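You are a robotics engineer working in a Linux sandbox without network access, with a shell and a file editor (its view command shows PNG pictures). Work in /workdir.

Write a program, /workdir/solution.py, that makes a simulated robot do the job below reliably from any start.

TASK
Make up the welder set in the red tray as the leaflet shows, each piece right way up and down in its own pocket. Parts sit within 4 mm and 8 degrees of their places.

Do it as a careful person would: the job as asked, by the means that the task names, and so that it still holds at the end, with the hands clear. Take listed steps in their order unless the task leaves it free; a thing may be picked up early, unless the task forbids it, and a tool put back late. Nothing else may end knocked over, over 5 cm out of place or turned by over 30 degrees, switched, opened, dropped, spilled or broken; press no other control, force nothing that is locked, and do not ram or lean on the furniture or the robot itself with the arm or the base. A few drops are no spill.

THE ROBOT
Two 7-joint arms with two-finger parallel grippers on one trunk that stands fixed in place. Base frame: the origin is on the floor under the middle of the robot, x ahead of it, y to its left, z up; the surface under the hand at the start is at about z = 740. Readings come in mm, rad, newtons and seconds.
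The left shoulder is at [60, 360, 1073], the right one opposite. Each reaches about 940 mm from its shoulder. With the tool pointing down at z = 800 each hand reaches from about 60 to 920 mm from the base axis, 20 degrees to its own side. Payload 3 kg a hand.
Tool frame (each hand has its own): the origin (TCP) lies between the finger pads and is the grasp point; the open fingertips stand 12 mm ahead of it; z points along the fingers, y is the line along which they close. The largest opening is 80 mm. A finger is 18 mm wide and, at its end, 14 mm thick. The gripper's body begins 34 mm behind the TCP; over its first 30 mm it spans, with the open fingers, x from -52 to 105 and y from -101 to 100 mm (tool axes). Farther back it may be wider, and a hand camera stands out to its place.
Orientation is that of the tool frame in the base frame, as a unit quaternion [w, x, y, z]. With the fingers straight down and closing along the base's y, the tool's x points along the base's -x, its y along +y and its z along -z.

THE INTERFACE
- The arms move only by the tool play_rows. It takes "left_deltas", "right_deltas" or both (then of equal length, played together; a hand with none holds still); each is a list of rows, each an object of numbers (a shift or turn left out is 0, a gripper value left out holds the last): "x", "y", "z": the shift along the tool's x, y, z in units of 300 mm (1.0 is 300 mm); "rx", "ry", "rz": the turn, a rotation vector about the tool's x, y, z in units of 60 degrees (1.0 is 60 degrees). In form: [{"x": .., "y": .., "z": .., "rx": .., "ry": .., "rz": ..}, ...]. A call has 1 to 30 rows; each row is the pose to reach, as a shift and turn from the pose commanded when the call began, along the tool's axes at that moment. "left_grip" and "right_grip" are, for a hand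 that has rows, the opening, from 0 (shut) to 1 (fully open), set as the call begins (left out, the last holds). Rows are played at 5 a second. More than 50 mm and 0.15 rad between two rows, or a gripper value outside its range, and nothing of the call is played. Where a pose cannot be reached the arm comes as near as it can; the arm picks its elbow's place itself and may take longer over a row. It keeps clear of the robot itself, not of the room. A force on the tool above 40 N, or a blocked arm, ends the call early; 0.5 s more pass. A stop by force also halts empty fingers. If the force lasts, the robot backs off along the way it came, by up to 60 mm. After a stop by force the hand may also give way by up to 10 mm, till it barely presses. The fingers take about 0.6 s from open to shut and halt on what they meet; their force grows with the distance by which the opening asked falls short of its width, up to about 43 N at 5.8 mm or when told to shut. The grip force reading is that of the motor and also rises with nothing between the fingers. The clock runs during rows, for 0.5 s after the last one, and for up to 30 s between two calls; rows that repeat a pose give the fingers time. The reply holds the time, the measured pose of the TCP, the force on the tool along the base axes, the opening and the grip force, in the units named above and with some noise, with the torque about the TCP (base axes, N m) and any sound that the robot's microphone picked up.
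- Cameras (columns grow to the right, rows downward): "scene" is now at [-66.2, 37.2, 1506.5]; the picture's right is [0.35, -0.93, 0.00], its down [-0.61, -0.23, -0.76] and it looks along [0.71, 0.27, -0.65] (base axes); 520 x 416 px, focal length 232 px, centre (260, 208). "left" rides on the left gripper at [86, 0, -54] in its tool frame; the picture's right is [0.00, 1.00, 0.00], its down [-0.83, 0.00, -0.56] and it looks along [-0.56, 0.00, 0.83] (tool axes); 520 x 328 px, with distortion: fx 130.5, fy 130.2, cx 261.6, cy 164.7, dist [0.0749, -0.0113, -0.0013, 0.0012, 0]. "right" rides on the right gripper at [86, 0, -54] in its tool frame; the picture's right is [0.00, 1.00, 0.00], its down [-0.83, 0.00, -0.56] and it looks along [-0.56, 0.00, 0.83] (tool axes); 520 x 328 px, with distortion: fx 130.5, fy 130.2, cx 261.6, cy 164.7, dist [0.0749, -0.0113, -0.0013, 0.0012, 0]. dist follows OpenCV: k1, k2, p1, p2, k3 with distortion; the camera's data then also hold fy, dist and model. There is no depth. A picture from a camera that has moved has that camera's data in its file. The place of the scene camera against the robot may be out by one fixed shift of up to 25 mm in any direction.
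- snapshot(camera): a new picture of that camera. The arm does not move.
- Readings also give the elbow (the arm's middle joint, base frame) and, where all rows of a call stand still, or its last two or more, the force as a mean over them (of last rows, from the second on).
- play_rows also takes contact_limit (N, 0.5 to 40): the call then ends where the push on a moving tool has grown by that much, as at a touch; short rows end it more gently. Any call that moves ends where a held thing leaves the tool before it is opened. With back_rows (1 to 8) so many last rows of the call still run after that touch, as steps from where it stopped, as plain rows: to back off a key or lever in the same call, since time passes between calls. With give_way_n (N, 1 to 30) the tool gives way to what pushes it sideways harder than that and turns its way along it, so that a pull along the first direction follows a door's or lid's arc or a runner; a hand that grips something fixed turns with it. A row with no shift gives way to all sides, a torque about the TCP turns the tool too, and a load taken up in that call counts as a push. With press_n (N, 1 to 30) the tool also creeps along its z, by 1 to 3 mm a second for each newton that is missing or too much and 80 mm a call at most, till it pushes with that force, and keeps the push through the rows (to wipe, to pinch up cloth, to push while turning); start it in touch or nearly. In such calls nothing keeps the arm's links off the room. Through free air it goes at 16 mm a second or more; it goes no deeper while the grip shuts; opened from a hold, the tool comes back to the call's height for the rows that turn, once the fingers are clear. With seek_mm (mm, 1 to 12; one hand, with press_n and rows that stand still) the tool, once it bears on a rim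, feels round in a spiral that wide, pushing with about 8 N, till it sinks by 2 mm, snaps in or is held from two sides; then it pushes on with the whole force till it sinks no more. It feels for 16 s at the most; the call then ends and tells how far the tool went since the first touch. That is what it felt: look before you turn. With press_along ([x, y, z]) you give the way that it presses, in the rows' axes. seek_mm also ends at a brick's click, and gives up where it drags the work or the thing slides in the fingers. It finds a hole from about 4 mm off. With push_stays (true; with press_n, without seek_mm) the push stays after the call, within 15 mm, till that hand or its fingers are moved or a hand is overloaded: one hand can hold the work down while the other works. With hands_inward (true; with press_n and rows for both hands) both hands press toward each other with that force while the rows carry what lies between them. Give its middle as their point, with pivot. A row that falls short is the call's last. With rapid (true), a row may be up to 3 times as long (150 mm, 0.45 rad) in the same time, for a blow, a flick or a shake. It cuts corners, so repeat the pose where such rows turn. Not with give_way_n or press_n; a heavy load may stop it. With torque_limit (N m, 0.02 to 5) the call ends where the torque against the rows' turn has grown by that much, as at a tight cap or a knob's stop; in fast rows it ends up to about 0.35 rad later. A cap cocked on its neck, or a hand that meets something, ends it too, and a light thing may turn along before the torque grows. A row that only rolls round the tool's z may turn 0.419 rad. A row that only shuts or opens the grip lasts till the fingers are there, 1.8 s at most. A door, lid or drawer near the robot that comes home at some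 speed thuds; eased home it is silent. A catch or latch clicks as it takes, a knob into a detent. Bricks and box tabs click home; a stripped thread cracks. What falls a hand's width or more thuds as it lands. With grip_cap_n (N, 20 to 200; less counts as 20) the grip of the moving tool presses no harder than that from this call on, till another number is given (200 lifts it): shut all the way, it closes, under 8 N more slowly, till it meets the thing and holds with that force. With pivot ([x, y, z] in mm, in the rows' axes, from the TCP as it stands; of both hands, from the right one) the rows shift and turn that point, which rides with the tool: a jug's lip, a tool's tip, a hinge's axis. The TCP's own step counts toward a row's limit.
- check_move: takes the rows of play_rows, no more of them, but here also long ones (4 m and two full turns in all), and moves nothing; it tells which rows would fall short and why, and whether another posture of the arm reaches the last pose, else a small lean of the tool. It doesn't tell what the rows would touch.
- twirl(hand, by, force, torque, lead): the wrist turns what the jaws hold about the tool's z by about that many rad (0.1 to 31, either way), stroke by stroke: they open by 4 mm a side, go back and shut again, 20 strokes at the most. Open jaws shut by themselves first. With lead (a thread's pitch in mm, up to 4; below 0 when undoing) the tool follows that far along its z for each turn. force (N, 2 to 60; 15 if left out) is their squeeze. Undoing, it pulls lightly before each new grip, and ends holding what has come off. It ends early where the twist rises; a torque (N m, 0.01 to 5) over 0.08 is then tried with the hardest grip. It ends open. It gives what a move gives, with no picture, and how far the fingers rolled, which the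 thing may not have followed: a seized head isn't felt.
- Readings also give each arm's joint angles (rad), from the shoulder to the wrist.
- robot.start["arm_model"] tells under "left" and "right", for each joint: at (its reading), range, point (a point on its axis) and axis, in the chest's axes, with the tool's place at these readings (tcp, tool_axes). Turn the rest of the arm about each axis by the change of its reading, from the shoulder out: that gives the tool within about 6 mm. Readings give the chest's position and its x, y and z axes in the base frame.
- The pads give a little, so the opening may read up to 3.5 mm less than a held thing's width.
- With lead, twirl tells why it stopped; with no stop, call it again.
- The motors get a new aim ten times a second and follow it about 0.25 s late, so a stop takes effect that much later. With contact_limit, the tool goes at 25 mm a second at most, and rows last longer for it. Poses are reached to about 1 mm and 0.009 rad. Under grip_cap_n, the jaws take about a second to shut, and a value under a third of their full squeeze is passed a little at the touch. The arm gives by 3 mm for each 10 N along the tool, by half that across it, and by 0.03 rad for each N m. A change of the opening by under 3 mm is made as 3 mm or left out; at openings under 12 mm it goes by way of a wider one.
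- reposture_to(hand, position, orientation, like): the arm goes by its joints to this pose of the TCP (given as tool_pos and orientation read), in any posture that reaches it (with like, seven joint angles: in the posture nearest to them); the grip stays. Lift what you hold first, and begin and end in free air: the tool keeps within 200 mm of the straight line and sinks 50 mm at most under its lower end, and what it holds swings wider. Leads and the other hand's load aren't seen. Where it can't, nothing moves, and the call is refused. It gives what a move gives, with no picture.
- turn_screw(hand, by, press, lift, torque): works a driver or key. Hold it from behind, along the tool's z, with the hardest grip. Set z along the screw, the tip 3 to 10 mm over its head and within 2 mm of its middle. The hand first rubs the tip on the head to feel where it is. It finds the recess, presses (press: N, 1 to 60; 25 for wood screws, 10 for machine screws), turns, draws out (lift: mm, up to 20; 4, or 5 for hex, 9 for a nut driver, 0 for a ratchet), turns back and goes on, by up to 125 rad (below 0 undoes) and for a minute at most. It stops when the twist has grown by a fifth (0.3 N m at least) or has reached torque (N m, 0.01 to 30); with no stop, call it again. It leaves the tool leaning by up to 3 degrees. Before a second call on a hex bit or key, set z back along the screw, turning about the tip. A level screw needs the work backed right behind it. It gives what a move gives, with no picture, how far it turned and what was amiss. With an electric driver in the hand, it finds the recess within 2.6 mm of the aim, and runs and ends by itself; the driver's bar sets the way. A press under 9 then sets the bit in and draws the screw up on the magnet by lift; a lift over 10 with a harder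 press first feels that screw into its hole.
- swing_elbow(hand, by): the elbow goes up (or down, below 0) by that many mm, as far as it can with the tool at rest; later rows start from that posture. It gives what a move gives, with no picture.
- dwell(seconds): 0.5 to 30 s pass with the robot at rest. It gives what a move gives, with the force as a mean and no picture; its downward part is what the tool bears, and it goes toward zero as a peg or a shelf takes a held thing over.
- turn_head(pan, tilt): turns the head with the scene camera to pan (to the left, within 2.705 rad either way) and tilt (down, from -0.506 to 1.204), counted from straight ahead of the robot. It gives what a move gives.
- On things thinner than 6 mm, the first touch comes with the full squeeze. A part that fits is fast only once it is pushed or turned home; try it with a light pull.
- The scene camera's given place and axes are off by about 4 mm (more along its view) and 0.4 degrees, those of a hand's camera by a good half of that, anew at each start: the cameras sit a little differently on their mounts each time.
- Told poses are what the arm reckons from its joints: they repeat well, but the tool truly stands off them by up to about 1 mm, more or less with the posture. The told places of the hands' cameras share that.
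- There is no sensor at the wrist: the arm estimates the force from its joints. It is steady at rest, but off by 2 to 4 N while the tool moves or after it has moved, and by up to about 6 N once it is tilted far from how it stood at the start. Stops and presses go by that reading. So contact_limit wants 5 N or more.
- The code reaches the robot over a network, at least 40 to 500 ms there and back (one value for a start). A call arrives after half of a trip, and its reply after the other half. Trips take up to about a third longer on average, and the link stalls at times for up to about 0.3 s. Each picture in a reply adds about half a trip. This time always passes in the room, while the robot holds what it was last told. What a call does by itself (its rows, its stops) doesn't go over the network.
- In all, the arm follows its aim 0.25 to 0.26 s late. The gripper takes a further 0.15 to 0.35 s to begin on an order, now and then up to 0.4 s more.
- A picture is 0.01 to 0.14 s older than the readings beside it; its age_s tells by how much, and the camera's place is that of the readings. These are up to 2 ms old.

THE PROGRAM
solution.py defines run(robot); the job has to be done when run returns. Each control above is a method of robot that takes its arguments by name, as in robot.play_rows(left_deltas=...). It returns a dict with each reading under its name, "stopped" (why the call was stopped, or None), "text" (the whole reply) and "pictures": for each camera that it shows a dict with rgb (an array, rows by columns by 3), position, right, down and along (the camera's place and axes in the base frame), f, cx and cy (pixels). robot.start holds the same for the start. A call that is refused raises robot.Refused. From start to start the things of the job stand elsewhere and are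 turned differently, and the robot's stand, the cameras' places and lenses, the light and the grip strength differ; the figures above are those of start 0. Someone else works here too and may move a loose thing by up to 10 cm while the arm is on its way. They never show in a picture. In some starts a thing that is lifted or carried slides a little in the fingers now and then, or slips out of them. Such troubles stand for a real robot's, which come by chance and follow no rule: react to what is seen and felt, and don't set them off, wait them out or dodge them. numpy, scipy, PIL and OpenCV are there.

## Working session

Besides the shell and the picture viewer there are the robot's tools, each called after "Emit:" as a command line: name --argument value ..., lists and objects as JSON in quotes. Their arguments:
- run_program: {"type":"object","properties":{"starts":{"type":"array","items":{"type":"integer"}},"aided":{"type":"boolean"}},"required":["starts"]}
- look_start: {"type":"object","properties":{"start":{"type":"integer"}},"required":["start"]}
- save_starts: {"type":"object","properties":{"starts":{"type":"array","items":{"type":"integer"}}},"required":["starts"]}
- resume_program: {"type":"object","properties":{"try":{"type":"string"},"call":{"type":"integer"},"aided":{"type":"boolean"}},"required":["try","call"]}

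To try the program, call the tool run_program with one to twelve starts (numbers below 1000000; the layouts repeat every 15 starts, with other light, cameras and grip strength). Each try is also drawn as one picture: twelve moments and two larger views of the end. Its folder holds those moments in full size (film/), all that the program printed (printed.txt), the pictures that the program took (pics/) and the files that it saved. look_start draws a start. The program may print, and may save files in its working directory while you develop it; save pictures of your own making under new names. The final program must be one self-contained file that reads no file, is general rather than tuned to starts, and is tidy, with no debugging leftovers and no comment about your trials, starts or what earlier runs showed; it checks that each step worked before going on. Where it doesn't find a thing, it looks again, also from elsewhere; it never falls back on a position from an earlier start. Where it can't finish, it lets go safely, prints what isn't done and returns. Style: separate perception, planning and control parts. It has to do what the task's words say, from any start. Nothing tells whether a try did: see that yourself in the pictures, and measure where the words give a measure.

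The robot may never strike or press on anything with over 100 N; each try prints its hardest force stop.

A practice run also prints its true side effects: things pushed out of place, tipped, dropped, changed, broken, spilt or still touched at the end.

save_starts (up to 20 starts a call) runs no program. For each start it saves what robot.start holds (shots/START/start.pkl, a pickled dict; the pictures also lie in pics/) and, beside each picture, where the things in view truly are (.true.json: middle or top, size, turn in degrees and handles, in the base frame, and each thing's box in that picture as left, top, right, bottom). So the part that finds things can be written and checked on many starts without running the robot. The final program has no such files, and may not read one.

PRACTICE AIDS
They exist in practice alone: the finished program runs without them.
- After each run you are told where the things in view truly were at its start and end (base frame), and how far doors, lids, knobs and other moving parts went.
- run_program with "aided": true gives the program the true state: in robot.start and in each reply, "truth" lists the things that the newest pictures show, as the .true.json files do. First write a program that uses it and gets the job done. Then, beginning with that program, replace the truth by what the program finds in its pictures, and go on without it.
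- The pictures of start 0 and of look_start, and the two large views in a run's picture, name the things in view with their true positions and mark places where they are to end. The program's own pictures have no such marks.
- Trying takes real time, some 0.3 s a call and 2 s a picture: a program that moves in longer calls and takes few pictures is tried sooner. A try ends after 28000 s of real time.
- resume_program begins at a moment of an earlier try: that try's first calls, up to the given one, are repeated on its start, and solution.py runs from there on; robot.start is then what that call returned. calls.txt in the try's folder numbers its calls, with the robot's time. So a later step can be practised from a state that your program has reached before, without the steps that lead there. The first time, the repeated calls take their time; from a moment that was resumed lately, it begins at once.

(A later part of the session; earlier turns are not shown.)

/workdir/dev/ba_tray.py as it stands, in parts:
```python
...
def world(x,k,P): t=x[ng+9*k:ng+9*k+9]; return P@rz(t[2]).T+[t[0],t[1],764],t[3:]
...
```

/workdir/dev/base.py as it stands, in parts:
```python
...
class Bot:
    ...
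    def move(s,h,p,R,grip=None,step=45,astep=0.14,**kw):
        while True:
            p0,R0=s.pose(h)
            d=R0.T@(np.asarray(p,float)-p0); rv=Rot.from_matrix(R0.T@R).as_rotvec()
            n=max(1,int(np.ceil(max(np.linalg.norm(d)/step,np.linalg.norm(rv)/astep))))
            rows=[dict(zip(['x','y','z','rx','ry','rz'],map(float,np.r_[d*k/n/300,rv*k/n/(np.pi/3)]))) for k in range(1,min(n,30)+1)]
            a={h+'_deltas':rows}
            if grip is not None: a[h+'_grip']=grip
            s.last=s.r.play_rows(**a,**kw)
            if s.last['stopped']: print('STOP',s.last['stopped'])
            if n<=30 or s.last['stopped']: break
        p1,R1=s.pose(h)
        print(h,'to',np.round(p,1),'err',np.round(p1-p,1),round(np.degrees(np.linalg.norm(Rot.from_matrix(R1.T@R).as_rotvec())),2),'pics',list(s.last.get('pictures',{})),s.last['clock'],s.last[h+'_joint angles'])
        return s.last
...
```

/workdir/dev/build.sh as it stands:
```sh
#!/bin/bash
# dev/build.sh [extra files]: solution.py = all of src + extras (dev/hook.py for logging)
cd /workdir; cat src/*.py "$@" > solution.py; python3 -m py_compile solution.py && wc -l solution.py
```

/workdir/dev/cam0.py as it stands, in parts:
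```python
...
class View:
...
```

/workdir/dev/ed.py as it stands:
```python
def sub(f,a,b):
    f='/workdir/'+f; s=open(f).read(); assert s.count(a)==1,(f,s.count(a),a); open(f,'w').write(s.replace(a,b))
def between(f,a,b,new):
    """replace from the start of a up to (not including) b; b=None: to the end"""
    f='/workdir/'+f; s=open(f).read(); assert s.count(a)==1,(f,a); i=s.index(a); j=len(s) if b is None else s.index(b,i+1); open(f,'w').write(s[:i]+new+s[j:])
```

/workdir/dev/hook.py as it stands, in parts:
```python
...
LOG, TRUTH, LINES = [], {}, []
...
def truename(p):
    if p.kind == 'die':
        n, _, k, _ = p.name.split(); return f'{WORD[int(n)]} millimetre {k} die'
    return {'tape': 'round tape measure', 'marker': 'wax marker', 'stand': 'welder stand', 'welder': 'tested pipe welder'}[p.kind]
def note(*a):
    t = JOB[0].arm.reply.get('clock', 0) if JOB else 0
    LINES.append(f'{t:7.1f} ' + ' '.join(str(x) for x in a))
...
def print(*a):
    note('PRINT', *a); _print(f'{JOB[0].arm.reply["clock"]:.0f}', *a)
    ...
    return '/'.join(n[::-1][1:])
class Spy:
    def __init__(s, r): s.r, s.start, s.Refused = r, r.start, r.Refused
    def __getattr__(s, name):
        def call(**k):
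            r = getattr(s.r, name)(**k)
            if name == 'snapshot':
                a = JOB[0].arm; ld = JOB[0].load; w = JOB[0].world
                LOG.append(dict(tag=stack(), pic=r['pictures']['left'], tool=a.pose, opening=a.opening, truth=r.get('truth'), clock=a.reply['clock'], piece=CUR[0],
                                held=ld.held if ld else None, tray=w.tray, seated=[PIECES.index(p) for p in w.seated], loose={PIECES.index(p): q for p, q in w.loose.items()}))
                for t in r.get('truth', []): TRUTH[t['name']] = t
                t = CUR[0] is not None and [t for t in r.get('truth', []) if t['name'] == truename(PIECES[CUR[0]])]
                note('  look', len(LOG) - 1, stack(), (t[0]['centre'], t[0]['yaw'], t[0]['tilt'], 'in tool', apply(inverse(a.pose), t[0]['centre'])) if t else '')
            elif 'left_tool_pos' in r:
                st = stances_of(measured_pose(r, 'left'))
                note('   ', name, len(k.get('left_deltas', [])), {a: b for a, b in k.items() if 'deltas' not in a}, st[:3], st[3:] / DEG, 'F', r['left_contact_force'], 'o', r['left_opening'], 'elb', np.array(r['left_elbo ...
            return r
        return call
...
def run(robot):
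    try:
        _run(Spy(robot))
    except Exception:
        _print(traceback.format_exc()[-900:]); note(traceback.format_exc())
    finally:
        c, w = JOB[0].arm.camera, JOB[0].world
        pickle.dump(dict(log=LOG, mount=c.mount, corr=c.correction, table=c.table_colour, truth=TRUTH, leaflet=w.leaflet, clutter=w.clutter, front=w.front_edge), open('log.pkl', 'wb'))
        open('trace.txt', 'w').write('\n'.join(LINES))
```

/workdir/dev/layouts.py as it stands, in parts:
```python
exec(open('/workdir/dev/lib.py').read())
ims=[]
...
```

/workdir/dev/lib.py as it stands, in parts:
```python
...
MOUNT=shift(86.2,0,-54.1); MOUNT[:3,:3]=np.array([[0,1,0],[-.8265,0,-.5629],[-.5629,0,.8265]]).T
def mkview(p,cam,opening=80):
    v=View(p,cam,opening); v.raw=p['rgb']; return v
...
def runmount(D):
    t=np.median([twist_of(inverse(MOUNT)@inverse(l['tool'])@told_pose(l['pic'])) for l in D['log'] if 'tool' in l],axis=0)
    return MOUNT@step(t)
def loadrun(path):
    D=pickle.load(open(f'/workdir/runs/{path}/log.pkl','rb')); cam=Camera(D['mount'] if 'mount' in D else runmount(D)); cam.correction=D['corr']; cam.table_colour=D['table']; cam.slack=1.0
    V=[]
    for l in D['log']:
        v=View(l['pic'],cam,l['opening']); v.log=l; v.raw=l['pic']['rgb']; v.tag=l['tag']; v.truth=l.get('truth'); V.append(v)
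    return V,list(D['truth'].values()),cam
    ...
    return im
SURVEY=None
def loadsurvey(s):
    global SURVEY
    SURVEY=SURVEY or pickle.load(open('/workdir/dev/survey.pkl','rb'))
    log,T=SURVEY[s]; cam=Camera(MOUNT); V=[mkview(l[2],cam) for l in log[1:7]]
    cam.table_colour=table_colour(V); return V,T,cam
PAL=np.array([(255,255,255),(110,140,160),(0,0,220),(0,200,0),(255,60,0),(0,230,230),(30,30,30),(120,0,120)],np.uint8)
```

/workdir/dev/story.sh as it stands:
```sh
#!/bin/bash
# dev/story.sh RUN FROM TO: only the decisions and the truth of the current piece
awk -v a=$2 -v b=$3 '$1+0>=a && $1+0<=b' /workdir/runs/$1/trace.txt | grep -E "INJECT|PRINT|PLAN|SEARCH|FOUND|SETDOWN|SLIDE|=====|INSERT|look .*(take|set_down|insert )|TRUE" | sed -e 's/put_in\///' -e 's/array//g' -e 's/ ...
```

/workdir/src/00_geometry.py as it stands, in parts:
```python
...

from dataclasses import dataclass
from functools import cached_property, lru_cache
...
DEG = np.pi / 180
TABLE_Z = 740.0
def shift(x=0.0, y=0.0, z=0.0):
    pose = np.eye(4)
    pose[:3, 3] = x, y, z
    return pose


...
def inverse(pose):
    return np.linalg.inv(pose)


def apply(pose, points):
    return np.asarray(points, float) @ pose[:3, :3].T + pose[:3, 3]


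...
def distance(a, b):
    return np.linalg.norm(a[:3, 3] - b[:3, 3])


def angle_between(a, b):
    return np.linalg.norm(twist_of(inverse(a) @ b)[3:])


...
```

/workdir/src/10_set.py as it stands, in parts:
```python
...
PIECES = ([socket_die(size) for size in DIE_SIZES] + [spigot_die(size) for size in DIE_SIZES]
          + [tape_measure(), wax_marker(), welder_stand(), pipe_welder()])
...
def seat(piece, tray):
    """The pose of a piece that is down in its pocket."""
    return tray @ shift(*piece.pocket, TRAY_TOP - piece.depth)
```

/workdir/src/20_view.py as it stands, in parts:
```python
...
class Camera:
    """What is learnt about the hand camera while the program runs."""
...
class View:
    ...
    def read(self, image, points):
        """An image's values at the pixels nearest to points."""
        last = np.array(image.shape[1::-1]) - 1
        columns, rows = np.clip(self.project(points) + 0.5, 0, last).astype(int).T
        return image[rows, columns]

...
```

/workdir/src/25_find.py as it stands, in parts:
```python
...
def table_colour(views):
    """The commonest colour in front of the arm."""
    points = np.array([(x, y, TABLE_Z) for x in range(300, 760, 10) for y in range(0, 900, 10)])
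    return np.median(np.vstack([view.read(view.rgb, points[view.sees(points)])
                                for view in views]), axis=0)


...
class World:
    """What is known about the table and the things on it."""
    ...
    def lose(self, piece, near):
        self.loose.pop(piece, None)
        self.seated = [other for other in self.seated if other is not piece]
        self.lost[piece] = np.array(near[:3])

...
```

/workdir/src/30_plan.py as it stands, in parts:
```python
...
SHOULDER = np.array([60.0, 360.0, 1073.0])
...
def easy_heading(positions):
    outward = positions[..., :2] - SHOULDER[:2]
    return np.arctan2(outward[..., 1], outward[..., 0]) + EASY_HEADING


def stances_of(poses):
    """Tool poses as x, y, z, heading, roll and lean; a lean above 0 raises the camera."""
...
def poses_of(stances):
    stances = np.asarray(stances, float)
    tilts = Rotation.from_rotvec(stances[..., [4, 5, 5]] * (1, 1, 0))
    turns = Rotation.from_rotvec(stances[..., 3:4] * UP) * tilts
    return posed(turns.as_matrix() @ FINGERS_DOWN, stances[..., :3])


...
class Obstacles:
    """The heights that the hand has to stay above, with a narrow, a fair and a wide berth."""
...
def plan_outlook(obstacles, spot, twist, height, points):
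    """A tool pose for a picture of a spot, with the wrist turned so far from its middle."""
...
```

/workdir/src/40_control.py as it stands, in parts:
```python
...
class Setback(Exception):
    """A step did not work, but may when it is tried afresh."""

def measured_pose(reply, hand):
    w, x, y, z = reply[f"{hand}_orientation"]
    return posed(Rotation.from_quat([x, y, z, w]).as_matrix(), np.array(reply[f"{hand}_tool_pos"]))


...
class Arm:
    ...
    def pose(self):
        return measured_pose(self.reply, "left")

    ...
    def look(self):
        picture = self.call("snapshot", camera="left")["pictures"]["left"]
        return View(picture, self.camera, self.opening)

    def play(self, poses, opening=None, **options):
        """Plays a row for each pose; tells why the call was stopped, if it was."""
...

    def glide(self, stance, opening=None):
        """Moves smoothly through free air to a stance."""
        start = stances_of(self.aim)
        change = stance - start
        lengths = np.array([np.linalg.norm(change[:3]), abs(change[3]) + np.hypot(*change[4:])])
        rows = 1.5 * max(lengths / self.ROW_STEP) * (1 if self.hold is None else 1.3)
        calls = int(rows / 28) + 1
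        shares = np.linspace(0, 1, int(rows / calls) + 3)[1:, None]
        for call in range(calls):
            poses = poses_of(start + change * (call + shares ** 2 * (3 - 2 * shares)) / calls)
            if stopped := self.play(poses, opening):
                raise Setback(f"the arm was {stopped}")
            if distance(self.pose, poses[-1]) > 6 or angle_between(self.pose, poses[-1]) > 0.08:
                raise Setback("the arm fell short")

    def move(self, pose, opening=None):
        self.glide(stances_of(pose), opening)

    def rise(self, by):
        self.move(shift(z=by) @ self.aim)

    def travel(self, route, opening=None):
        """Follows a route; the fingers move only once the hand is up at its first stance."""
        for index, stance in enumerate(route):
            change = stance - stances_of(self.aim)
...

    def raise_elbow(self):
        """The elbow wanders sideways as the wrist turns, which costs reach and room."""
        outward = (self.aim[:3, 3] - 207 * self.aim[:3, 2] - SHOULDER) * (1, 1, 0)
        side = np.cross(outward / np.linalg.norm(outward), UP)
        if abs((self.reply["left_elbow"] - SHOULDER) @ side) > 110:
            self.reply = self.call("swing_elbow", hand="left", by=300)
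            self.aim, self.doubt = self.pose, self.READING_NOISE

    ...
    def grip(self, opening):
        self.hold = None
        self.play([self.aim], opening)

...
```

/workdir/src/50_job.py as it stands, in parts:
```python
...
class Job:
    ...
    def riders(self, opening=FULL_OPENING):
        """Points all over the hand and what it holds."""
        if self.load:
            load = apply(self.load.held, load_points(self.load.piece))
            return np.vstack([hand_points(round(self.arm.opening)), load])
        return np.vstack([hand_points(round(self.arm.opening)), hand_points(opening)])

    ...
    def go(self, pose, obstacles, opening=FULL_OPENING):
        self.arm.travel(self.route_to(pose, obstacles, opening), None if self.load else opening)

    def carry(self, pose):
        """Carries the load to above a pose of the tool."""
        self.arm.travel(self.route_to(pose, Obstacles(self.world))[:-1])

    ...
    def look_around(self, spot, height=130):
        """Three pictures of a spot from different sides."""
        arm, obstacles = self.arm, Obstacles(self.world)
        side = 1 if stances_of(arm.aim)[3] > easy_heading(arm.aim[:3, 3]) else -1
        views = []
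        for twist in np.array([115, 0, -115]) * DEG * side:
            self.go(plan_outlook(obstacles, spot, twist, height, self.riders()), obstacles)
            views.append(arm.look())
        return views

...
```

```bash
cd /workdir; grep -n "fell short" runs/015_start28/trace.txt | awk '{print $2}' | tr '\n' ' ' | cut -c1-600; echo; awk '$1+0>=3535 && $1+0<=3584' runs/015_start28/trace.txt | grep -v " fit " | sed 's/play_rows/pr/; s/  */ /g; s/, .in tool.*//' | cut -c1-200 | head -40;  awk '$1+0>=3592 && $1+0<=3622' runs/015_start28/trace.txt | grep -v " fit " | sed 's/play_rows/pr/; s/  */ /g; s/, .in tool.*//' | cut -c1-200 | head -30; cat dev/cal.pkl | head -c 0; python3 - <<'EOF'
import pickle
S=pickle.load(open('/workdir/shots/0/start.pkl','rb'))
for j in S['arm_model']['left']['joints'] if 'joints' in S['arm_model']['left'] else S['arm_model']['left'].items(): print(j)
EOF
```

```text
2291.7 2297.6 2302.4 2307.0 2311.4 2315.9 2317.7 2321.6 2324.2 2328.4 2330.3 3577.5 3578.6 3579.6 3580.7 3581.8 3582.9 3584.0 3585.1 3586.2 3587.3 3588.4 3589.4 3590.5 3591.6 3592.8 3621.9 3623.0 3624.1 3625.1 3626.2 3627.3 3628.4 3629.4 3630.5 3631.6 3632.7 3633.8 3634.9 3635.9 3637.0 3638.1 3639.2 3640.3 3641.3 3642.4 3643.4 3644.5 3645.6 3646.7 3647.8 3648.9 3649.9 3651.0 3652.1 3653.2 3654.3 3655.4 3656.5 3657.6 3658.6 3659.7 3660.8 3661.8 3662.9 3664.0 3665.1 3666.1 3667.2 3668.3 3669.4 3670.5 3671.6 3672.7 

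 3535.7 pr 17 {'left_grip': 0.7375} [511.4 630.2 823.9] [29.9 0.3 0.1] F [-1.3, 0.5, -0.7] o 59.5 elb [ 176. 534. 1324.] 
 3539.7 pr 2 {'left_grip': 0.7375} [511.7 629.8 801.4] [29.9 0.3 0.1] F [0.3, 0.1, 0.6] o 59.5 elb [ 185. 546. 1311.] 
 3540.7 look 545 put_in/take/check_piece ([510.0, 631.0, 755.0], 105.0, 0
 3540.7 pr 2 {} [511.6 630. 801.4] [29.9 0.3 0.1] F [0.2, 0.2, 0.4] o 59.5 elb [ 185. 546. 1311.] 
 3541.8 pr 7 {'contact_limit': 8} [511.6 631. 767.1] [29.9 0.2 -0.1] F [0.1, 0.8, -1.4] o 59.5 elb [ 189. 574. 1284.] 
 3543.8 pr 1 {'left_grip': 0.0} [511.6 631.2 767. ] [29.9 -0.2 0.1] F [0.6, 0.3, -1.5] o 35.5 elb [ 187. 575. 1283.] 
 3545.5 look 546 put_in/take ([510.0, 631.0, 755.0], 105.0, 0
 3545.5 INSERT drop -0.6 cost 2.1
 3545.5 pr 5 {} [511.1 631.2 840.9] [29.9 -0.2 0.1] F [-1.0, 0.3, -2.1] o 35.5 elb [ 155. 545. 1324.] 
 3547.5 pr 9 {} [522.5 457. 842.1] [34.8 -0.2 0.1] F [-1.0, 0.5, -1.4] o 35.5 elb [ 183. 482. 1350.] 
 3549.8 look 547 put_in/insert/check_load ([521.0, 457.0, 830.0], 110.0, 0
 3549.8 pr 9 {'contact_limit': 8} [522.7 456.7 819.4] [34.8 -0.2 0.1] F [0.5, -0.4, 0.3] o 35.5 elb [ 197. 496. 1336.] stopped in row 6 (left hand): the force on the tool changed by as much as was ask
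 3552.0 dwell 0 {'seconds': 0.5} [522.7 456.8 819.4] [34.8 -0.2 0.1] F [0.5, -0.3, 0.1] o 35.5 elb [ 197. 496. 1336.] 
 3553.1 PRINT 25 mm socket die: it does not go into its pocket.
 3553.1 SETDOWN [510. 630. 739.6] tilt 0 drop -12.6
 3553.1 pr 2 {} [522.9 457.9 841.4] [34.8 -0.2 0.1] F [0.5, -0.5, -2.1] o 35.5 elb [ 183. 485. 1348.] 
 3554.4 pr 9 {} [509.8 631.2 841.3] [30.3 -0.1 -0.2] F [-0.5, -0.7, -2.2] o 35.5 elb [ 155. 543. 1326.] 
 3556.7 look 548 put_in/set_down/check_load ([509.0, 631.0, 830.0], 106.0, 0
 3556.7 pr 21 {'contact_limit': 7} [509.7 630.9 767. ] [30.3 -0.1 -0.2] F [-0.1, -0.3, -1.0] o 35.5 elb [ 186. 576. 1283.] stopped in row 21 (left hand): the force on the tool changed by as much as wa
 3561.8 dwell 0 {'seconds': 0.5} [509.7 630.8 767. ] [30.3 -0.1 -0.2] F [-0.3, -0.1, -0.8] o 35.5 elb [ 186. 576. 1283.] 
 3562.8 pr 1 {'left_grip': 0.56875} [509.8 630.6 767. ] [29.7 -0.4 -0.1] F [-0.3, -0.2, -0.6] o 45.5 elb [ 185. 577. 1283.] 
 3564.0 pr 3 {} [509.4 630.7 801.1] [29.8 -0.4 -0.1] F [-1.0, 0.5, -0.7] o 45.5 elb [ 169. 565. 1303.] 
 3565.2 look 549 put_in/set_down ([509.0, 630.0, 755.0], 105.0, 0
 3565.2 ===== welder stand
 3565.2 PRINT welder stand: there is no way to take it.
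 3565.2 SEARCH welder stand [ 353.7 -199. 759. ]
 3565.2 pr 3 {} [508.9 631.1 833. ] [29.8 -0.4 -0.1] F [-0.6, -0.4, -2.1] o 45.5 elb [ 155. 551. 1320.] 
 3567.6 swing_elbow 0 {'hand': 'left', 'by': 300} [509.6 630.3 833.5] [29.7 -0.5 -0.2] F [-0.7, -0.4, -2.2] o 45.5 elb [ 187. 506. 1336.] 
 3568.9 pr 2 {'left_grip': 1.0} [509.9 631.4 833.1] [30.3 0.1 -0.3] F [-0.3, -0.4, -1.9] o 80.0 elb [ 185. 509. 1335.] 
 3570.4 pr 16 {'left_grip': 1.0} [433.2 215.6 851. ] [16.8 0. 0.1] F [-0.6, 0.4, -1.7] o 80.0 elb [ 162. 360. 1383.] 
 3574.1 pr 16 {'left_grip': 1.0} [ 370.9 -109.7 866.3] [ 5.8 0.1 -0. ] F [-0.3, -0.6, -1.4] o 80.0 elb [ 386. 369. 1080.] 
 3577.5 PRINT welder stand: the arm fell short.
 3577.5 SEARCH welder stand [ 353.7 -199. 759. ]
 3577.5 pr 5 {'left_grip': 1.0} [ 370.6 -109.6 866.4] [ 5.7 0.1 -0. ] F [-0.3, -0.5, -1.4] o 80.0 elb [ 386. 369. 1080.] 
 3578.6 PRINT welder stand: the arm fell short.
 3578.6 SEARCH welder stand [ 353.7 -199. 759. ]
 3578.6 pr 5 {'left_grip': 1.0} [ 370.6 -109.6 866.3] [5.7 0.1 0.1] F [-0.3, -0.6, -1.3] o 80.0 elb [ 386. 369. 1080.] 
 3579.6 PRINT welder stand: the arm fell short.
 3579.6 SEARCH welder stand [ 353.7 -199. 759. ]
 3579.6 pr 5 {'left_grip': 1.0} [ 370.6 -109.6 866.4] [5.7 0.1 0.1] F [-0.2, -0.6, -1.4] o 80.0 elb [ 386. 369. 1080.] 
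 3592.8 PRINT welder stand: the arm fell short.
 3592.8 pr 19 {'left_grip': 1.0} [557. 379.1 868.7] [67.2 -0. 0.4] F [-0.7, -1.4, -1.9] o 80.0 elb [ 174. 661. 1129.] 
 3597.7 swing_elbow 0 {'hand': 'left', 'by': 300} [556.7 379.5 868.9] [67.2 -0. 0.4] F [-0.2, -1.6, -1.6] o 80.0 elb [ 202. 406. 1363.] 
 3600.3 pr 2 {'left_grip': 1.0} [556.6 379. 869.9] [67.2 0. -0.4] F [0.1, -0.5, -0.3] o 80.0 elb [ 201. 410. 1363.] 
 3601.3 look 550 inspect/look_around ([355.0, -217.0, 760.0], 93.0, 90
 3601.3 pr 25 {'left_grip': 1.0} [556.3 379.1 869.5] [-47.6 0.3 -0.1] F [0.4, 0.6, -0.3] o 80.0 elb [ 195. 486. 1342.] 
 3607.3 swing_elbow 0 {'hand': 'left', 'by': 300} [556.4 379.2 869.8] [-47.6 0.2 -0.2] F [-0.8, 0.8, -1.0] o 80.0 elb [ 199. 435. 1359.] 
 3608.6 look 551 inspect/look_around ([355.0, -217.0, 760.0], 93.0, 90
 3608.6 pr 25 {'left_grip': 1.0} [557.1 379.2 870.3] [-162.6 -0.1 0.1] F [0.0, 0.3, -1.0] o 80.0 elb [ 193. 503. 1335.] 
 3614.6 swing_elbow 0 {'hand': 'left', 'by': 300} [557. 379.1 870.4] [-162.9 0.1 -0.1] F [-0.5, -0.1, -1.2] o 80.0 elb [ 200. 431. 1359.] 
 3615.9 look 552 inspect/look_around ([355.0, -217.0, 760.0], 93.0, 90
 3615.9 ===== 20 mm socket die
 3615.9 SEARCH welder stand [ 353.7 -199. 759. ]
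 3615.9 pr 22 {'left_grip': 1.0} [ 385.4 -109.1 868.3] [-217.2 -0.2 -0.1] F [-0.8, -0.6, -1.3] o 80.0 elb [ 386. 369. 1080.] 
 3621.9 PRINT 20 mm socket die: the arm fell short.
 3621.9 SEARCH welder stand [ 353.7 -199. 759. ]
 3621.9 pr 5 {'left_grip': 1.0} [ 385.1 -109. 868.3] [-217.3 -0.2 -0.1] F [-0.8, -0.7, -1.3] o 80.0 elb [ 386. 370. 1081.] 
('at', [-0.23003, -0.61244, 0.03176, 2.86164, 0.02531, 0.89221, -0.22009])
('range', [[-2.86234, 2.86234], [-1.72788, 1.72788], [-2.86234, 2.86234], [0.10472, 3.03687], [-2.86234, 2.86234], [-0.57596, 3.12414], [-3.64774, 2.07694]])
('point', [[60.0, 360.0, 0.0], [60.0, 360.0, 0.0], [-116.9, 318.6, 258.6], [-50.6, 331.4, 306.0], [292.2, 405.6, 129.2], [292.2, 405.6, 129.2], [378.1, 424.7, 22.2]])
('axis', [[0.0, 0.0, -1.0], [-0.228, 0.9737, 0.0], [0.5597, 0.131, -0.8183], [-0.2026, 0.9791, 0.0182], [-0.7599, -0.1689, 0.6277], [-0.2182, 0.9759, -0.0015], [-0.0004, 0.0015, 1.0]])
('slides', [False, False, False, False, False, False, False])
('tcp', [378.2, 424.5, -77.8])
('tool_axes', [[-1.0, 0.0001, -0.0004], [0.0001, 1.0, -0.0015], [0.0004, -0.0015, -1.0]])
```

```bash
cd /workdir; cat > /tmp/e.py <<'EOF'
exec(open('/workdir/dev/ed.py').read())
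sub('dev/hook.py',"pic=r['pictures']['left'],","pic=packed(r['pictures']['left']),")
sub('dev/hook.py',"class Spy:","""def packed(p):
    ok, b = cv2.imencode('.jpg', np.ascontiguousarray(np.asarray(p['rgb'])[..., ::-1]), [cv2.IMWRITE_JPEG_QUALITY, 97, cv2.IMWRITE_JPEG_SAMPLING_FACTOR, cv2.IMWRITE_JPEG_SAMPLING_FACTOR_444])
    return {**p, 'rgb': b.tobytes()}
class Spy:""")
sub('dev/hook.py',"loose={PIECES.index(p): q for p, q in w.loose.items()}))","loose={PIECES.index(p): q for p, q in w.loose.items()},\n                                lost={PIECES.index(p): q for p, q in w.lost.items()}))")
sub('dev/hook.py',"pickle.dump(dict(log=LOG,","pickle.dump(dict(log=LOG[:330],")
sub('dev/lib.py',"def loadrun(path):\n    D=pickle.load(open(f'/workdir/runs/{path}/log.pkl','rb'));","""def unpack(p):
    if isinstance(p['rgb'],bytes): p={**p,'rgb':cv2.imdecode(np.frombuffer(p['rgb'],np.uint8),1)[...,::-1]}
    return p
def world_of(l,D):
    w=World(); w.tray=l['tray']; w.leaflet=D['leaflet']; w.clutter=D['clutter'].copy(); w.front_edge=D['front']; w.seated=[PIECES[i] for i in l['seated']]
    w.loose={PIECES[i]:p for i,p in l['loose'].items()}; w.lost={PIECES[i]:p for i,p in l.get('lost',{}).items()}; return w
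def camera_of(D):
    cam=Camera(D['mount'] if 'mount' in D else runmount(D)); cam.correction=D['corr']; cam.table_colour=D['table']; cam.slack=1.0; return cam
def view_of(l,cam):
    p=unpack(l['pic']); v=View(p,cam,l['opening']); v.log=l; v.raw=p['rgb']; v.tag=l['tag']; v.truth=l.get('truth'); return v
def loadrun(path):
    D=pickle.load(open(f'/workdir/runs/{path}/log.pkl','rb'));""")
sub('dev/lib.py',"v=View(l['pic'],cam,l['opening']); v.log=l; v.raw=l['pic']['rgb']; v.tag=l['tag']; v.truth=l.get('truth'); V.append(v)","V.append(view_of(l,cam))")
between('dev/lib.py',"SURVEY=None","PAL=",'''def loadsurvey(s):
    D=pickle.load(open(glob.glob(f'/workdir/runs/00[67]_start{s}/log.pkl')[0],'rb')); log=D['log'] if isinstance(D,dict) else D
    cam=Camera(MOUNT); V=[mkview(l[2],cam) for l in log[1:7]]
    cam.table_colour=table_colour(V); return V,pickle.load(open('/workdir/dev/truths.pkl','rb'))[s],cam
''')
EOF
python3 /tmp/e.py; python3 - <<'EOF'
import pickle,json,glob
D=pickle.load(open('/workdir/runs/007_start0/log.pkl','rb')); print(type(D), len(D), D.keys() if isinstance(D,dict) else [ (type(x), len(x)) for x in D[:3]])
l=(D['log'] if isinstance(D,dict) else D)[1]; print([type(x) for x in l])
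print(glob.glob('/workdir/shots/0/pics/*'))
EOF
cat dev/layouts.py | head -20
```

```text
<class 'list'> 8 [(<class 'tuple'>, 4), (<class 'tuple'>, 4), (<class 'tuple'>, 4)]
[<class 'str'>, <class 'str'>, <class 'dict'>, <class 'dict'>]
['/workdir/shots/0/pics/000_scene.png', '/workdir/shots/0/pics/000_left.json', '/workdir/shots/0/pics/000_left.png', '/workdir/shots/0/pics/000_scene.json', '/workdir/shots/0/pics/000_scene.true.json', '/workdir/shots/0/pics/000_right.true.json', '/workdir/shots/0/pics/000_right.png', '/workdir/shots/0/pics/000_left.true.json', '/workdir/shots/0/pics/000_right.json']
exec(open('/workdir/dev/lib.py').read())
ims=[]
for s in range(15):
    V,T,cam=loadsurvey(s)
    im=np.full((300,490,3),230,np.uint8)
    for t in T:
        if t['name'] in [truename(p) for p in PIECES]+['moulded set tray']: continue
        if t['name']=='leaflet' and t['centre'][1]>100: continue
        sz=t['size']; b=apply(on_table(*t['centre'][:2],t['yaw']*DEG),box((-sz[0]/2,sz[0]/2),(-sz[1]/2,sz[1]/2),(0,1)))
        im[footprint([b])]=(200,150,200)
    im[footprint([apply(truepose(T,'moulded set tray'),b) for b in TRAY.bodies])]=(0,0,220)
    lf=truepose([t for t in T if t['centre'][1]>100],'leaflet')
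    im[footprint([apply(lf,b) for b in LEAFLET.bodies])]=(150,150,150)
    for p in PIECES:
        po=truepose(T,truename(p))
        if po is None: print('missing',s,p.name); continue
        im[footprint([apply(po,b) for b in p.shape.bodies])]={'die':(0,0,0) if 'socket' in p.name else (90,90,0),'tape':(255,0,0),'marker':(0,200,220),'stand':(60,60,60),'welder':(0,160,0)}[p.kind]
    cv2.circle(im,(int((360+330)/3),int((60-150)/3)),int(795/3),(0,120,255),1)
    im=im[::-1,::-1].copy(); cv2.putText(im,str(s),(5,20),0,.7,(0,0,0),2); im[:1]=0; im[:,:1]=0
    ims.append(im)
```

```bash
cd /workdir; python3 - <<'EOF'
import pickle,json,glob
T={}
for s in range(15):
    D=pickle.load(open(glob.glob(f'/workdir/runs/00[67]_start{s}/log.pkl')[0],'rb')); d={}
    for l in D:
        for t in l[3].get('truth') or []: d[(t['name'],t['centre'][1]>100 if t['name']=='leaflet' else tuple(t['centre']))]=t
    T[s]=list(d.values())
print([len(t) for t in T.values()], T[0][1]); pickle.dump(T,open('dev/truths.pkl','wb'))
EOF
cat > dev/collect.py <<'EOF'


# ---- development only: drops every piece once and photographs where it lands
ROUNDS, ATTEMPTS, SEARCH_SPOTS = 1, 5, SEARCH_SPOTS[:0]
RNG, DROPPED = [], set()
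_insert = Job.insert
def gather(s, p):
    arm = s.arm
    s.look_around(s.world.lost[p])
    t = TRUTH.get(truename(p))
    note('TRUE', p.name, t['centre'], t['yaw'], t['tilt'])
    if t['tilt'] > 2 or p.kind == 'marker':
        extra(s, t['centre'], max(110, t['centre'][2] - TABLE_Z + 70))
def extra(s, c, height):
    obstacles = Obstacles(s.world)
    side = 1 if stances_of(s.arm.aim)[3] > easy_heading(s.arm.aim[:3, 3]) else -1
    for twist in np.array([130, 65, 0, -65, -130]) * DEG * side:
        h = easy_heading(np.array(c)) + twist
        spot = np.array(c[:2]) - 40 * np.array([np.cos(h), np.sin(h)])
        s.go(plan_outlook(obstacles, spot, twist, height, s.riders()), obstacles); s.arm.look()
Job.gather, Job.extra = gather, extra
def insert(s, placing):
    if not RNG: RNG.append(np.random.default_rng(int(abs(s.arm.robot.start['left_tool_pos'][0] * 1000 + s.arm.robot.start['right_tool_pos'][1] * 10))))
    rng, p, arm, w = RNG[0], s.load.piece, s.arm, s.world
    if p in DROPPED: return _insert(s, placing)
    DROPPED.add(p)
    tool = placing.goal @ inverse(s.load.held)
    if rng.random() < 0.25 and p.kind != 'welder':
        here = arm.aim
        arm.rise(75)
        st = stances_of(arm.aim); st[2] += 0
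        if np.linalg.norm(st[:2] - SHOULDER[:2]) < 700:
            st[5] = 48 * DEG
            if p.kind == 'stand': st[4:] = 35 * DEG, 0
            arm.glide(st); note('INJECT tilted', p.name)
            wide, arm.hold = arm.hold + 14, None
            arm.grip(wide)
            w.lose(p, (arm.pose @ s.load.held)[:3, 3]); s.load = None
            s.gather(p); raise Setback('INJECTED drop')
    if rng.random() < 0.55:
        other = PIECES[rng.integers(0, 11)] if rng.random() < 0.6 else p
        a = rng.uniform(0, 2 * np.pi); r = min(other.radius, 25) + rng.uniform(-9, 3)
        target = seat(other, w.tray)[:2, 3] + r * np.array([np.cos(a), np.sin(a)])
    else:
        target = apply(w.tray, [rng.uniform(-175, 175), rng.uniform(-135, 30), 0])[:2]
    if p.kind == 'welder': target = placing.goal[:2, 3] + (rng.uniform(-60, 0), rng.uniform(-20, 150))
    back = np.r_[arm.aim[:2, 3] - target, 0]; back /= np.linalg.norm(back)
    goal = shift(*(target - placing.goal[:2, 3] + 18 * back[:2])) @ tool
    s.carry(goal)
    note('INJECT', p.name, 'height', round(float((arm.aim @ s.load.held)[2, 3] - w.table)))
    wide, arm.hold = arm.hold + 14, None
    arm.play([shift(*-back * k * 8) @ arm.aim for k in (1, 2, 3)], wide)
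    w.lose(p, (arm.pose @ s.load.held)[:3, 3]); s.load = None
    s.gather(p); raise Setback('INJECTED drop')
Job.insert = insert
_print = lambda *a: None
EOF
cat > /tmp/e.py <<'EOF'
exec(open('/workdir/dev/ed.py').read())
between('src/40_control.py','    def glide(self, stance, opening=None):','    def move(self, pose','''    def glide(self, stance, opening=None):
        """Moves smoothly through free air to a stance; a raised elbow helps a blocked arm."""
        if not self.reaches(stance, opening):
            self.raise_elbow(0)
            if not self.reaches(stance, opening):
                self.raise_elbow(0)
                raise Shortfall("the arm fell short")

    def reaches(self, stance, opening):
        start = stances_of(self.aim)
        change = stance - start
        lengths = np.array([np.linalg.norm(change[:3]), abs(change[3]) + np.hypot(*change[4:])])
        rows = 1.5 * max(lengths / self.ROW_STEP) * (1 if self.hold is None else 1.3)
        calls = int(rows / 28) + 1
        shares = np.linspace(0, 1, int(rows / calls) + 3)[1:, None]
        for call in range(calls):
            poses = poses_of(start + change * (call + shares ** 2 * (3 - 2 * shares)) / calls)
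            if stopped := self.play(poses, opening):
                raise Setback(f"the arm was {stopped}")
            if distance(self.pose, poses[-1]) > 6 or angle_between(self.pose, poses[-1]) > 0.08:
                return False
        return True

''')
sub('src/40_control.py','    def raise_elbow(self):','    def raise_elbow(self, leeway=110):')
sub('src/40_control.py','@ side) > 110:','@ side) > leeway:')
sub('src/40_control.py','''def measured_pose(''','''class Shortfall(Setback):
    """The arm did not get all the way to a pose."""


def measured_pose(''')
sub('src/50_job.py','''            self.go(plan_outlook(obstacles, spot, twist, height, self.riders()), obstacles)
''','''            with suppress(Shortfall):
                self.go(plan_outlook(obstacles, spot, twist, height, self.riders()), obstacles)
''')
sub('src/00_geometry.py','from dataclasses import dataclass','from contextlib import suppress\nfrom dataclasses import dataclass')
EOF
python3 /tmp/e.py; dev/build.sh dev/hook.py dev/collect.py
```

```text
[21, 20, 23, 21, 20, 21, 21, 21, 20, 20, 21, 21, 21, 21, 22] {'name': 'twenty millimetre socket die', 'centre': [726.0, -5.0, 754.0], 'size': [32.0, 32.0, 28.0], 'yaw': 95.0, 'tilt': 0, 'foot_top_z': [740.0, 768.0]}
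1880 solution.py
```

Emit:
run_program --starts '[31,33,35,36,39,43]' --aided true

```text
start 31: the program ran to its end; ended at 1019 s after 517 calls; force stops 0; side effects: none; picture: runs/016_start31/film.png
truly, at the start (base frame, mm): moulded set tray middle [627.0, 384.0, 752.0], turned -88.0 degrees; twenty millimetre socket die middle [385.0, 115.0, 754.0], turned -64.0 degrees; twenty millimetre spigot die middle [682.0, 157.0, 755.0], turned 177.0 degrees; twenty-five millimetre socket die middle [414.0, 505.0, 755.0], turned -96.0 degrees; twenty-five millimetre spigot die middle [753.0, 109.0, 756.0], turned -71.0 degrees; thirty-two millimetre socket die middle [425.0, 326.0, 756.0], turned -114.0 degrees; thirty-two millimetre spigot die middle [594.0, 94.0, 757.0], turned 169.0 degrees; forty millimetre socket die middle [380.0, 241.0, 758.0], turned -68.0 degrees; forty millimetre spigot die middle [879.0, 110.0, 759.0], turned -114.0 degrees; tested pipe welder middle [615.0, 663.0, 768.0], turned 1.0 degrees; welder stand middle [628.0, 820.0, 759.0], turned -165.0 degrees; wax marker middle [454.0, 884.0, 748.0], turned 71.0 degrees; round tape measure middle [315.0, 543.0, 751.0], turned -56.0 degrees; ceramic spacer middle [552.0, -45.0, 752.0], turned -90.0 degrees; short spacer middle [605.0, -30.0, 747.0], turned -90.0 degrees; ceramic spacer middle [500.0, -45.0, 752.0], turned -90.0 degrees
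truly, at the end (base frame, mm): moulded set tray middle [626.0, 385.0, 752.0], turned -89.0 degrees; twenty millimetre socket die middle [535.0, 268.0, 766.0], turned -5.0 degrees; twenty millimetre spigot die middle [535.0, 517.0, 769.0], turned 175.0 degrees; twenty-five millimetre socket die middle [597.0, 465.0, 767.0], turned -96.0 degrees; twenty-five millimetre spigot die middle [536.0, 463.0, 770.0], turned -63.0 degrees; thirty-two millimetre socket die middle [599.0, 403.0, 768.0], turned -120.0 degrees; thirty-two millimetre spigot die middle [538.0, 402.0, 771.0], turned -177.0 degrees; forty millimetre socket die middle [600.0, 332.0, 770.0], turned -69.0 degrees; forty millimetre spigot die middle [538.0, 597.0, 762.0], turned 141.0 degrees; tested pipe welder middle [653.0, 463.0, 808.0], turned -93.0 degrees; welder stand middle [487.0, 471.0, 782.0], turned -95.0 degrees; wax marker middle [567.0, 235.0, 765.0], turned 91.0 degrees; round tape measure middle [651.0, 494.0, 766.0], turned -55.0 degrees; leaflet middle [878.0, 426.0, 873.0], turned -89.0 degrees; mounting flange middle [515.0, -605.0, 747.0], turned -90.0 degrees

start 33: the program ran to its end; ended at 1441 s after 679 calls; force stops 0; side effects: none; picture: runs/016_start33/film.png
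truly, at the start (base frame, mm): moulded set tray middle [616.0, 384.0, 752.0], turned -84.0 degrees; twenty millimetre socket die middle [624.0, 127.0, 754.0], turned 46.0 degrees; twenty millimetre spigot die middle [770.0, 7.0, 755.0], turned 81.0 degrees; twenty-five millimetre socket die middle [435.0, 144.0, 755.0], turned 53.0 degrees; twenty-five millimetre spigot die middle [687.0, 117.0, 756.0], turned -83.0 degrees; thirty-two millimetre socket die middle [679.0, 42.0, 756.0], turned -166.0 degrees; thirty-two millimetre spigot die middle [347.0, 116.0, 757.0], turned 76.0 degrees; forty millimetre socket die middle [517.0, 94.0, 758.0], turned -157.0 degrees; forty millimetre spigot die middle [541.0, -17.0, 759.0], turned 48.0 degrees; tested pipe welder middle [620.0, 630.0, 768.0], turned 0.0 degrees; welder stand middle [570.0, 756.0, 759.0], turned -18.0 degrees; wax marker middle [657.0, 859.0, 748.0], turned -76.0 degrees; round tape measure middle [403.0, 485.0, 751.0], turned 62.0 degrees; ceramic spacer middle [500.0, -95.0, 752.0], turned -90.0 degrees; ceramic spacer middle [552.0, -95.0, 752.0], turned -90.0 degrees; short spacer middle [605.0, -80.0, 747.0], turned -90.0 degrees
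truly, at the end (base frame, mm): moulded set tray middle [612.0, 386.0, 752.0], turned -83.0 degrees; twenty millimetre socket die middle [569.0, 516.0, 766.0], turned 43.0 degrees; twenty millimetre spigot die middle [673.0, 378.0, 760.0], turned -73.0 degrees; twenty-five millimetre socket die middle [455.0, 172.0, 755.0], turned 53.0 degrees; twenty-five millimetre spigot die middle [515.0, 454.0, 770.0], turned -76.0 degrees; thirty-two millimetre socket die middle [583.0, 401.0, 768.0], turned -158.0 degrees; thirty-two millimetre spigot die middle [523.0, 393.0, 771.0], turned 74.0 degrees; forty millimetre socket die middle [592.0, 331.0, 770.0], turned -86.0 degrees; forty millimetre spigot die middle [574.0, 468.0, 781.0], turned 35.0 degrees; tested pipe welder middle [659.0, 91.0, 768.0], turned -120.0 degrees; welder stand middle [565.0, 267.0, 776.0], turned -83.0 degrees; wax marker middle [568.0, 230.0, 765.0], turned -83.0 degrees; round tape measure middle [627.0, 496.0, 765.0], turned 78.0 degrees; leaflet middle [877.0, 377.0, 873.0], turned -91.0 degrees; mounting flange middle [515.0, -655.0, 747.0], turned -90.0 degrees; heat shield middle [510.0, -225.0, 747.0], turned -90.0 degrees

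start 35: the program ran to its end; ended at 1240 s after 669 calls; force stops 1, the hardest at 40 N; side effects: none; picture: runs/016_start35/film.png
truly, at the start (base frame, mm): moulded set tray middle [619.0, 361.0, 752.0], turned -84.0 degrees; twenty millimetre socket die middle [584.0, 94.0, 754.0], turned 68.0 degrees; twenty millimetre spigot die middle [415.0, 227.0, 755.0], turned 131.0 degrees; twenty-five millimetre socket die middle [355.0, 313.0, 755.0], turned 121.0 degrees; twenty-five millimetre spigot die middle [833.0, 76.0, 756.0], turned 101.0 degrees; thirty-two millimetre socket die middle [600.0, 27.0, 756.0], turned 105.0 degrees; thirty-two millimetre spigot die middle [452.0, 71.0, 757.0], turned 113.0 degrees; forty millimetre socket die middle [694.0, 140.0, 758.0], turned 0.0 degrees; forty millimetre spigot die middle [710.0, 66.0, 759.0], turned -20.0 degrees; tested pipe welder middle [609.0, 630.0, 768.0], turned 7.0 degrees; welder stand middle [576.0, 778.0, 759.0], turned -28.0 degrees; wax marker middle [712.0, 787.0, 748.0], turned 151.0 degrees; round tape measure middle [382.0, 577.0, 751.0], turned 118.0 degrees; ceramic spacer middle [552.0, -95.0, 752.0], turned -90.0 degrees; ceramic spacer middle [500.0, -95.0, 752.0], turned -90.0 degrees; short spacer middle [605.0, -80.0, 747.0], turned -90.0 degrees
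truly, at the end (base frame, mm): moulded set tray middle [619.0, 361.0, 752.0], turned -84.0 degrees; twenty millimetre socket die middle [577.0, 491.0, 766.0], turned 63.0 degrees; twenty millimetre spigot die middle [512.0, 488.0, 771.0], turned 132.0 degrees; twenty-five millimetre socket die middle [546.0, 240.0, 771.0], turned 107.0 degrees; twenty-five millimetre spigot die middle [523.0, 431.0, 770.0], turned 118.0 degrees; thirty-two millimetre socket die middle [590.0, 376.0, 768.0], turned 104.0 degrees; thirty-two millimetre spigot die middle [530.0, 370.0, 771.0], turned 106.0 degrees; forty millimetre socket die middle [592.0, 244.0, 776.0], turned -14.0 degrees; forty millimetre spigot die middle [537.0, 300.0, 773.0], turned -25.0 degrees; tested pipe welder middle [653.0, 538.0, 792.0], turned -82.0 degrees; welder stand middle [570.0, 810.0, 759.0], turned -30.0 degrees; wax marker middle [556.0, 201.0, 771.0], turned 97.0 degrees; round tape measure middle [634.0, 472.0, 765.0], turned 7.0 degrees; leaflet middle [874.0, 369.0, 873.0], turned -90.0 degrees; mounting flange middle [515.0, -655.0, 747.0], turned -90.0 degrees; heat shield middle [510.0, -225.0, 747.0], turned -90.0 degrees

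start 36: the program ran to its end; ended at 1396 s after 613 calls; force stops 0; side effects: none; picture: runs/016_start36/film.png
truly, at the start (base frame, mm): moulded set tray middle [486.0, 375.0, 752.0], turned 161.0 degrees; twenty millimetre socket die middle [401.0, 129.0, 754.0], turned 33.0 degrees; twenty millimetre spigot die middle [659.0, -19.0, 755.0], turned 123.0 degrees; twenty-five millimetre socket die middle [369.0, 44.0, 755.0], turned 45.0 degrees; twenty-five millimetre spigot die middle [769.0, 96.0, 756.0], turned 147.0 degrees; thirty-two millimetre socket die middle [756.0, -36.0, 756.0], turned -26.0 degrees; thirty-two millimetre spigot die middle [515.0, 146.0, 757.0], turned -49.0 degrees; forty millimetre socket die middle [531.0, 69.0, 758.0], turned -151.0 degrees; forty millimetre spigot die middle [701.0, 97.0, 759.0], turned -171.0 degrees; tested pipe welder middle [548.0, 665.0, 768.0], turned 1.0 degrees; welder stand middle [811.0, 759.0, 759.0], turned -152.0 degrees; wax marker middle [696.0, 791.0, 748.0], turned 0.0 degrees; round tape measure middle [567.0, 796.0, 751.0], turned 96.0 degrees; ceramic spacer middle [500.0, -95.0, 752.0], turned -90.0 degrees; ceramic spacer middle [552.0, -95.0, 752.0], turned -90.0 degrees; short spacer middle [605.0, -80.0, 747.0], turned -90.0 degrees
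truly, at the end (base frame, mm): moulded set tray middle [485.0, 375.0, 752.0], turned 161.0 degrees; twenty millimetre socket die middle [620.0, 356.0, 766.0], turned 40.0 degrees; twenty millimetre spigot die middle [579.0, 305.0, 766.0], turned 144.0 degrees; twenty-five millimetre socket die middle [571.0, 374.0, 767.0], turned 46.0 degrees; twenty-five millimetre spigot die middle [590.0, 431.0, 770.0], turned 148.0 degrees; thirty-two millimetre socket die middle [666.0, 334.0, 766.0], turned 36.0 degrees; thirty-two millimetre spigot die middle [516.0, 394.0, 769.0], turned -164.0 degrees; forty millimetre socket die middle [445.0, 418.0, 770.0], turned -87.0 degrees; forty millimetre spigot die middle [465.0, 475.0, 773.0], turned -166.0 degrees; tested pipe welder middle [422.0, 332.0, 795.0], turned 169.0 degrees; welder stand middle [398.0, 390.0, 783.0], turned -169.0 degrees; wax marker middle [365.0, 482.0, 765.0], turned -19.0 degrees; round tape measure middle [655.0, 543.0, 751.0], turned 110.0 degrees; leaflet middle [844.0, 360.0, 873.0], turned -90.0 degrees; mounting flange middle [515.0, -655.0, 747.0], turned -90.0 degrees; heat shield middle [510.0, -225.0, 747.0], turned -90.0 degrees

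start 39: the program ran to its end; ended at 1060 s after 508 calls; force stops 0; side effects: none; picture: runs/016_start39/film.png
truly, at the start (base frame, mm): moulded set tray middle [600.0, 412.0, 752.0], turned -92.0 degrees; twenty millimetre socket die middle [707.0, 198.0, 754.0], turned 171.0 degrees; twenty millimetre spigot die middle [809.0, 73.0, 755.0], turned -139.0 degrees; twenty-five millimetre socket die middle [677.0, 135.0, 755.0], turned -69.0 degrees; twenty-five millimetre spigot die middle [518.0, 107.0, 756.0], turned 131.0 degrees; thirty-two millimetre socket die middle [323.0, 52.0, 756.0], turned 125.0 degrees; thirty-two millimetre spigot die middle [427.0, 62.0, 757.0], turned -122.0 degrees; forty millimetre socket die middle [404.0, 261.0, 758.0], turned -176.0 degrees; forty millimetre spigot die middle [573.0, 198.0, 759.0], turned -94.0 degrees; tested pipe welder middle [607.0, 655.0, 768.0], turned -3.0 degrees; welder stand middle [573.0, 846.0, 759.0], turned 14.0 degrees; wax marker middle [762.0, 827.0, 748.0], turned -51.0 degrees; round tape measure middle [309.0, 489.0, 751.0], turned -94.0 degrees; ceramic spacer middle [500.0, -45.0, 752.0], turned -90.0 degrees; ceramic spacer middle [552.0, -45.0, 752.0], turned -90.0 degrees; short spacer middle [605.0, -30.0, 747.0], turned -90.0 degrees
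truly, at the end (base frame, mm): moulded set tray middle [599.0, 412.0, 752.0], turned -92.0 degrees; twenty millimetre socket die middle [628.0, 358.0, 764.0], turned 88.0 degrees; twenty millimetre spigot die middle [506.0, 303.0, 762.0], turned 149.0 degrees; twenty-five millimetre socket die middle [574.0, 493.0, 767.0], turned -73.0 degrees; twenty-five millimetre spigot die middle [514.0, 494.0, 770.0], turned 124.0 degrees; thirty-two millimetre socket die middle [572.0, 431.0, 768.0], turned 116.0 degrees; thirty-two millimetre spigot die middle [391.0, 61.0, 757.0], turned -122.0 degrees; forty millimetre socket die middle [571.0, 360.0, 770.0], turned -138.0 degrees; forty millimetre spigot die middle [510.0, 362.0, 773.0], turned -140.0 degrees; tested pipe welder middle [613.0, 535.0, 810.0], turned -91.0 degrees; welder stand middle [606.0, 615.0, 760.0], turned 112.0 degrees; wax marker middle [532.0, 265.0, 765.0], turned -92.0 degrees; round tape measure middle [631.0, 518.0, 765.0], turned -94.0 degrees; leaflet middle [868.0, 415.0, 873.0], turned -91.0 degrees; mounting flange middle [515.0, -605.0, 747.0], turned -90.0 degrees

start 43: the program ran to its end; ended at 1448 s after 603 calls; force stops 4, the hardest at 45 N; side effects: ws socket40 is still touched; picture: runs/016_start43/film.png
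truly, at the start (base frame, mm): moulded set tray middle [555.0, 380.0, 752.0], turned -86.0 degrees; twenty millimetre socket die middle [719.0, -38.0, 754.0], turned -110.0 degrees; twenty millimetre spigot die middle [329.0, 269.0, 755.0], turned 1.0 degrees; twenty-five millimetre socket die middle [678.0, 150.0, 755.0], turned -149.0 degrees; twenty-five millimetre spigot die middle [599.0, -27.0, 756.0], turned -67.0 degrees; thirty-two millimetre socket die middle [653.0, 46.0, 756.0], turned 163.0 degrees; thirty-two millimetre spigot die middle [448.0, 63.0, 757.0], turned -127.0 degrees; forty millimetre socket die middle [443.0, -24.0, 758.0], turned -87.0 degrees; forty millimetre spigot die middle [527.0, 93.0, 759.0], turned 41.0 degrees; tested pipe welder middle [620.0, 630.0, 768.0], turned 0.0 degrees; welder stand middle [533.0, 798.0, 759.0], turned 163.0 degrees; wax marker middle [666.0, 768.0, 748.0], turned 36.0 degrees; round tape measure middle [401.0, 647.0, 751.0], turned 126.0 degrees; cartridge heater middle [675.0, -144.0, 776.0], turned -90.0 degrees; short spacer middle [657.0, -80.0, 747.0], turned -90.0 degrees; short spacer middle [605.0, -80.0, 747.0], turned -90.0 degrees
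truly, at the end (base frame, mm):
```

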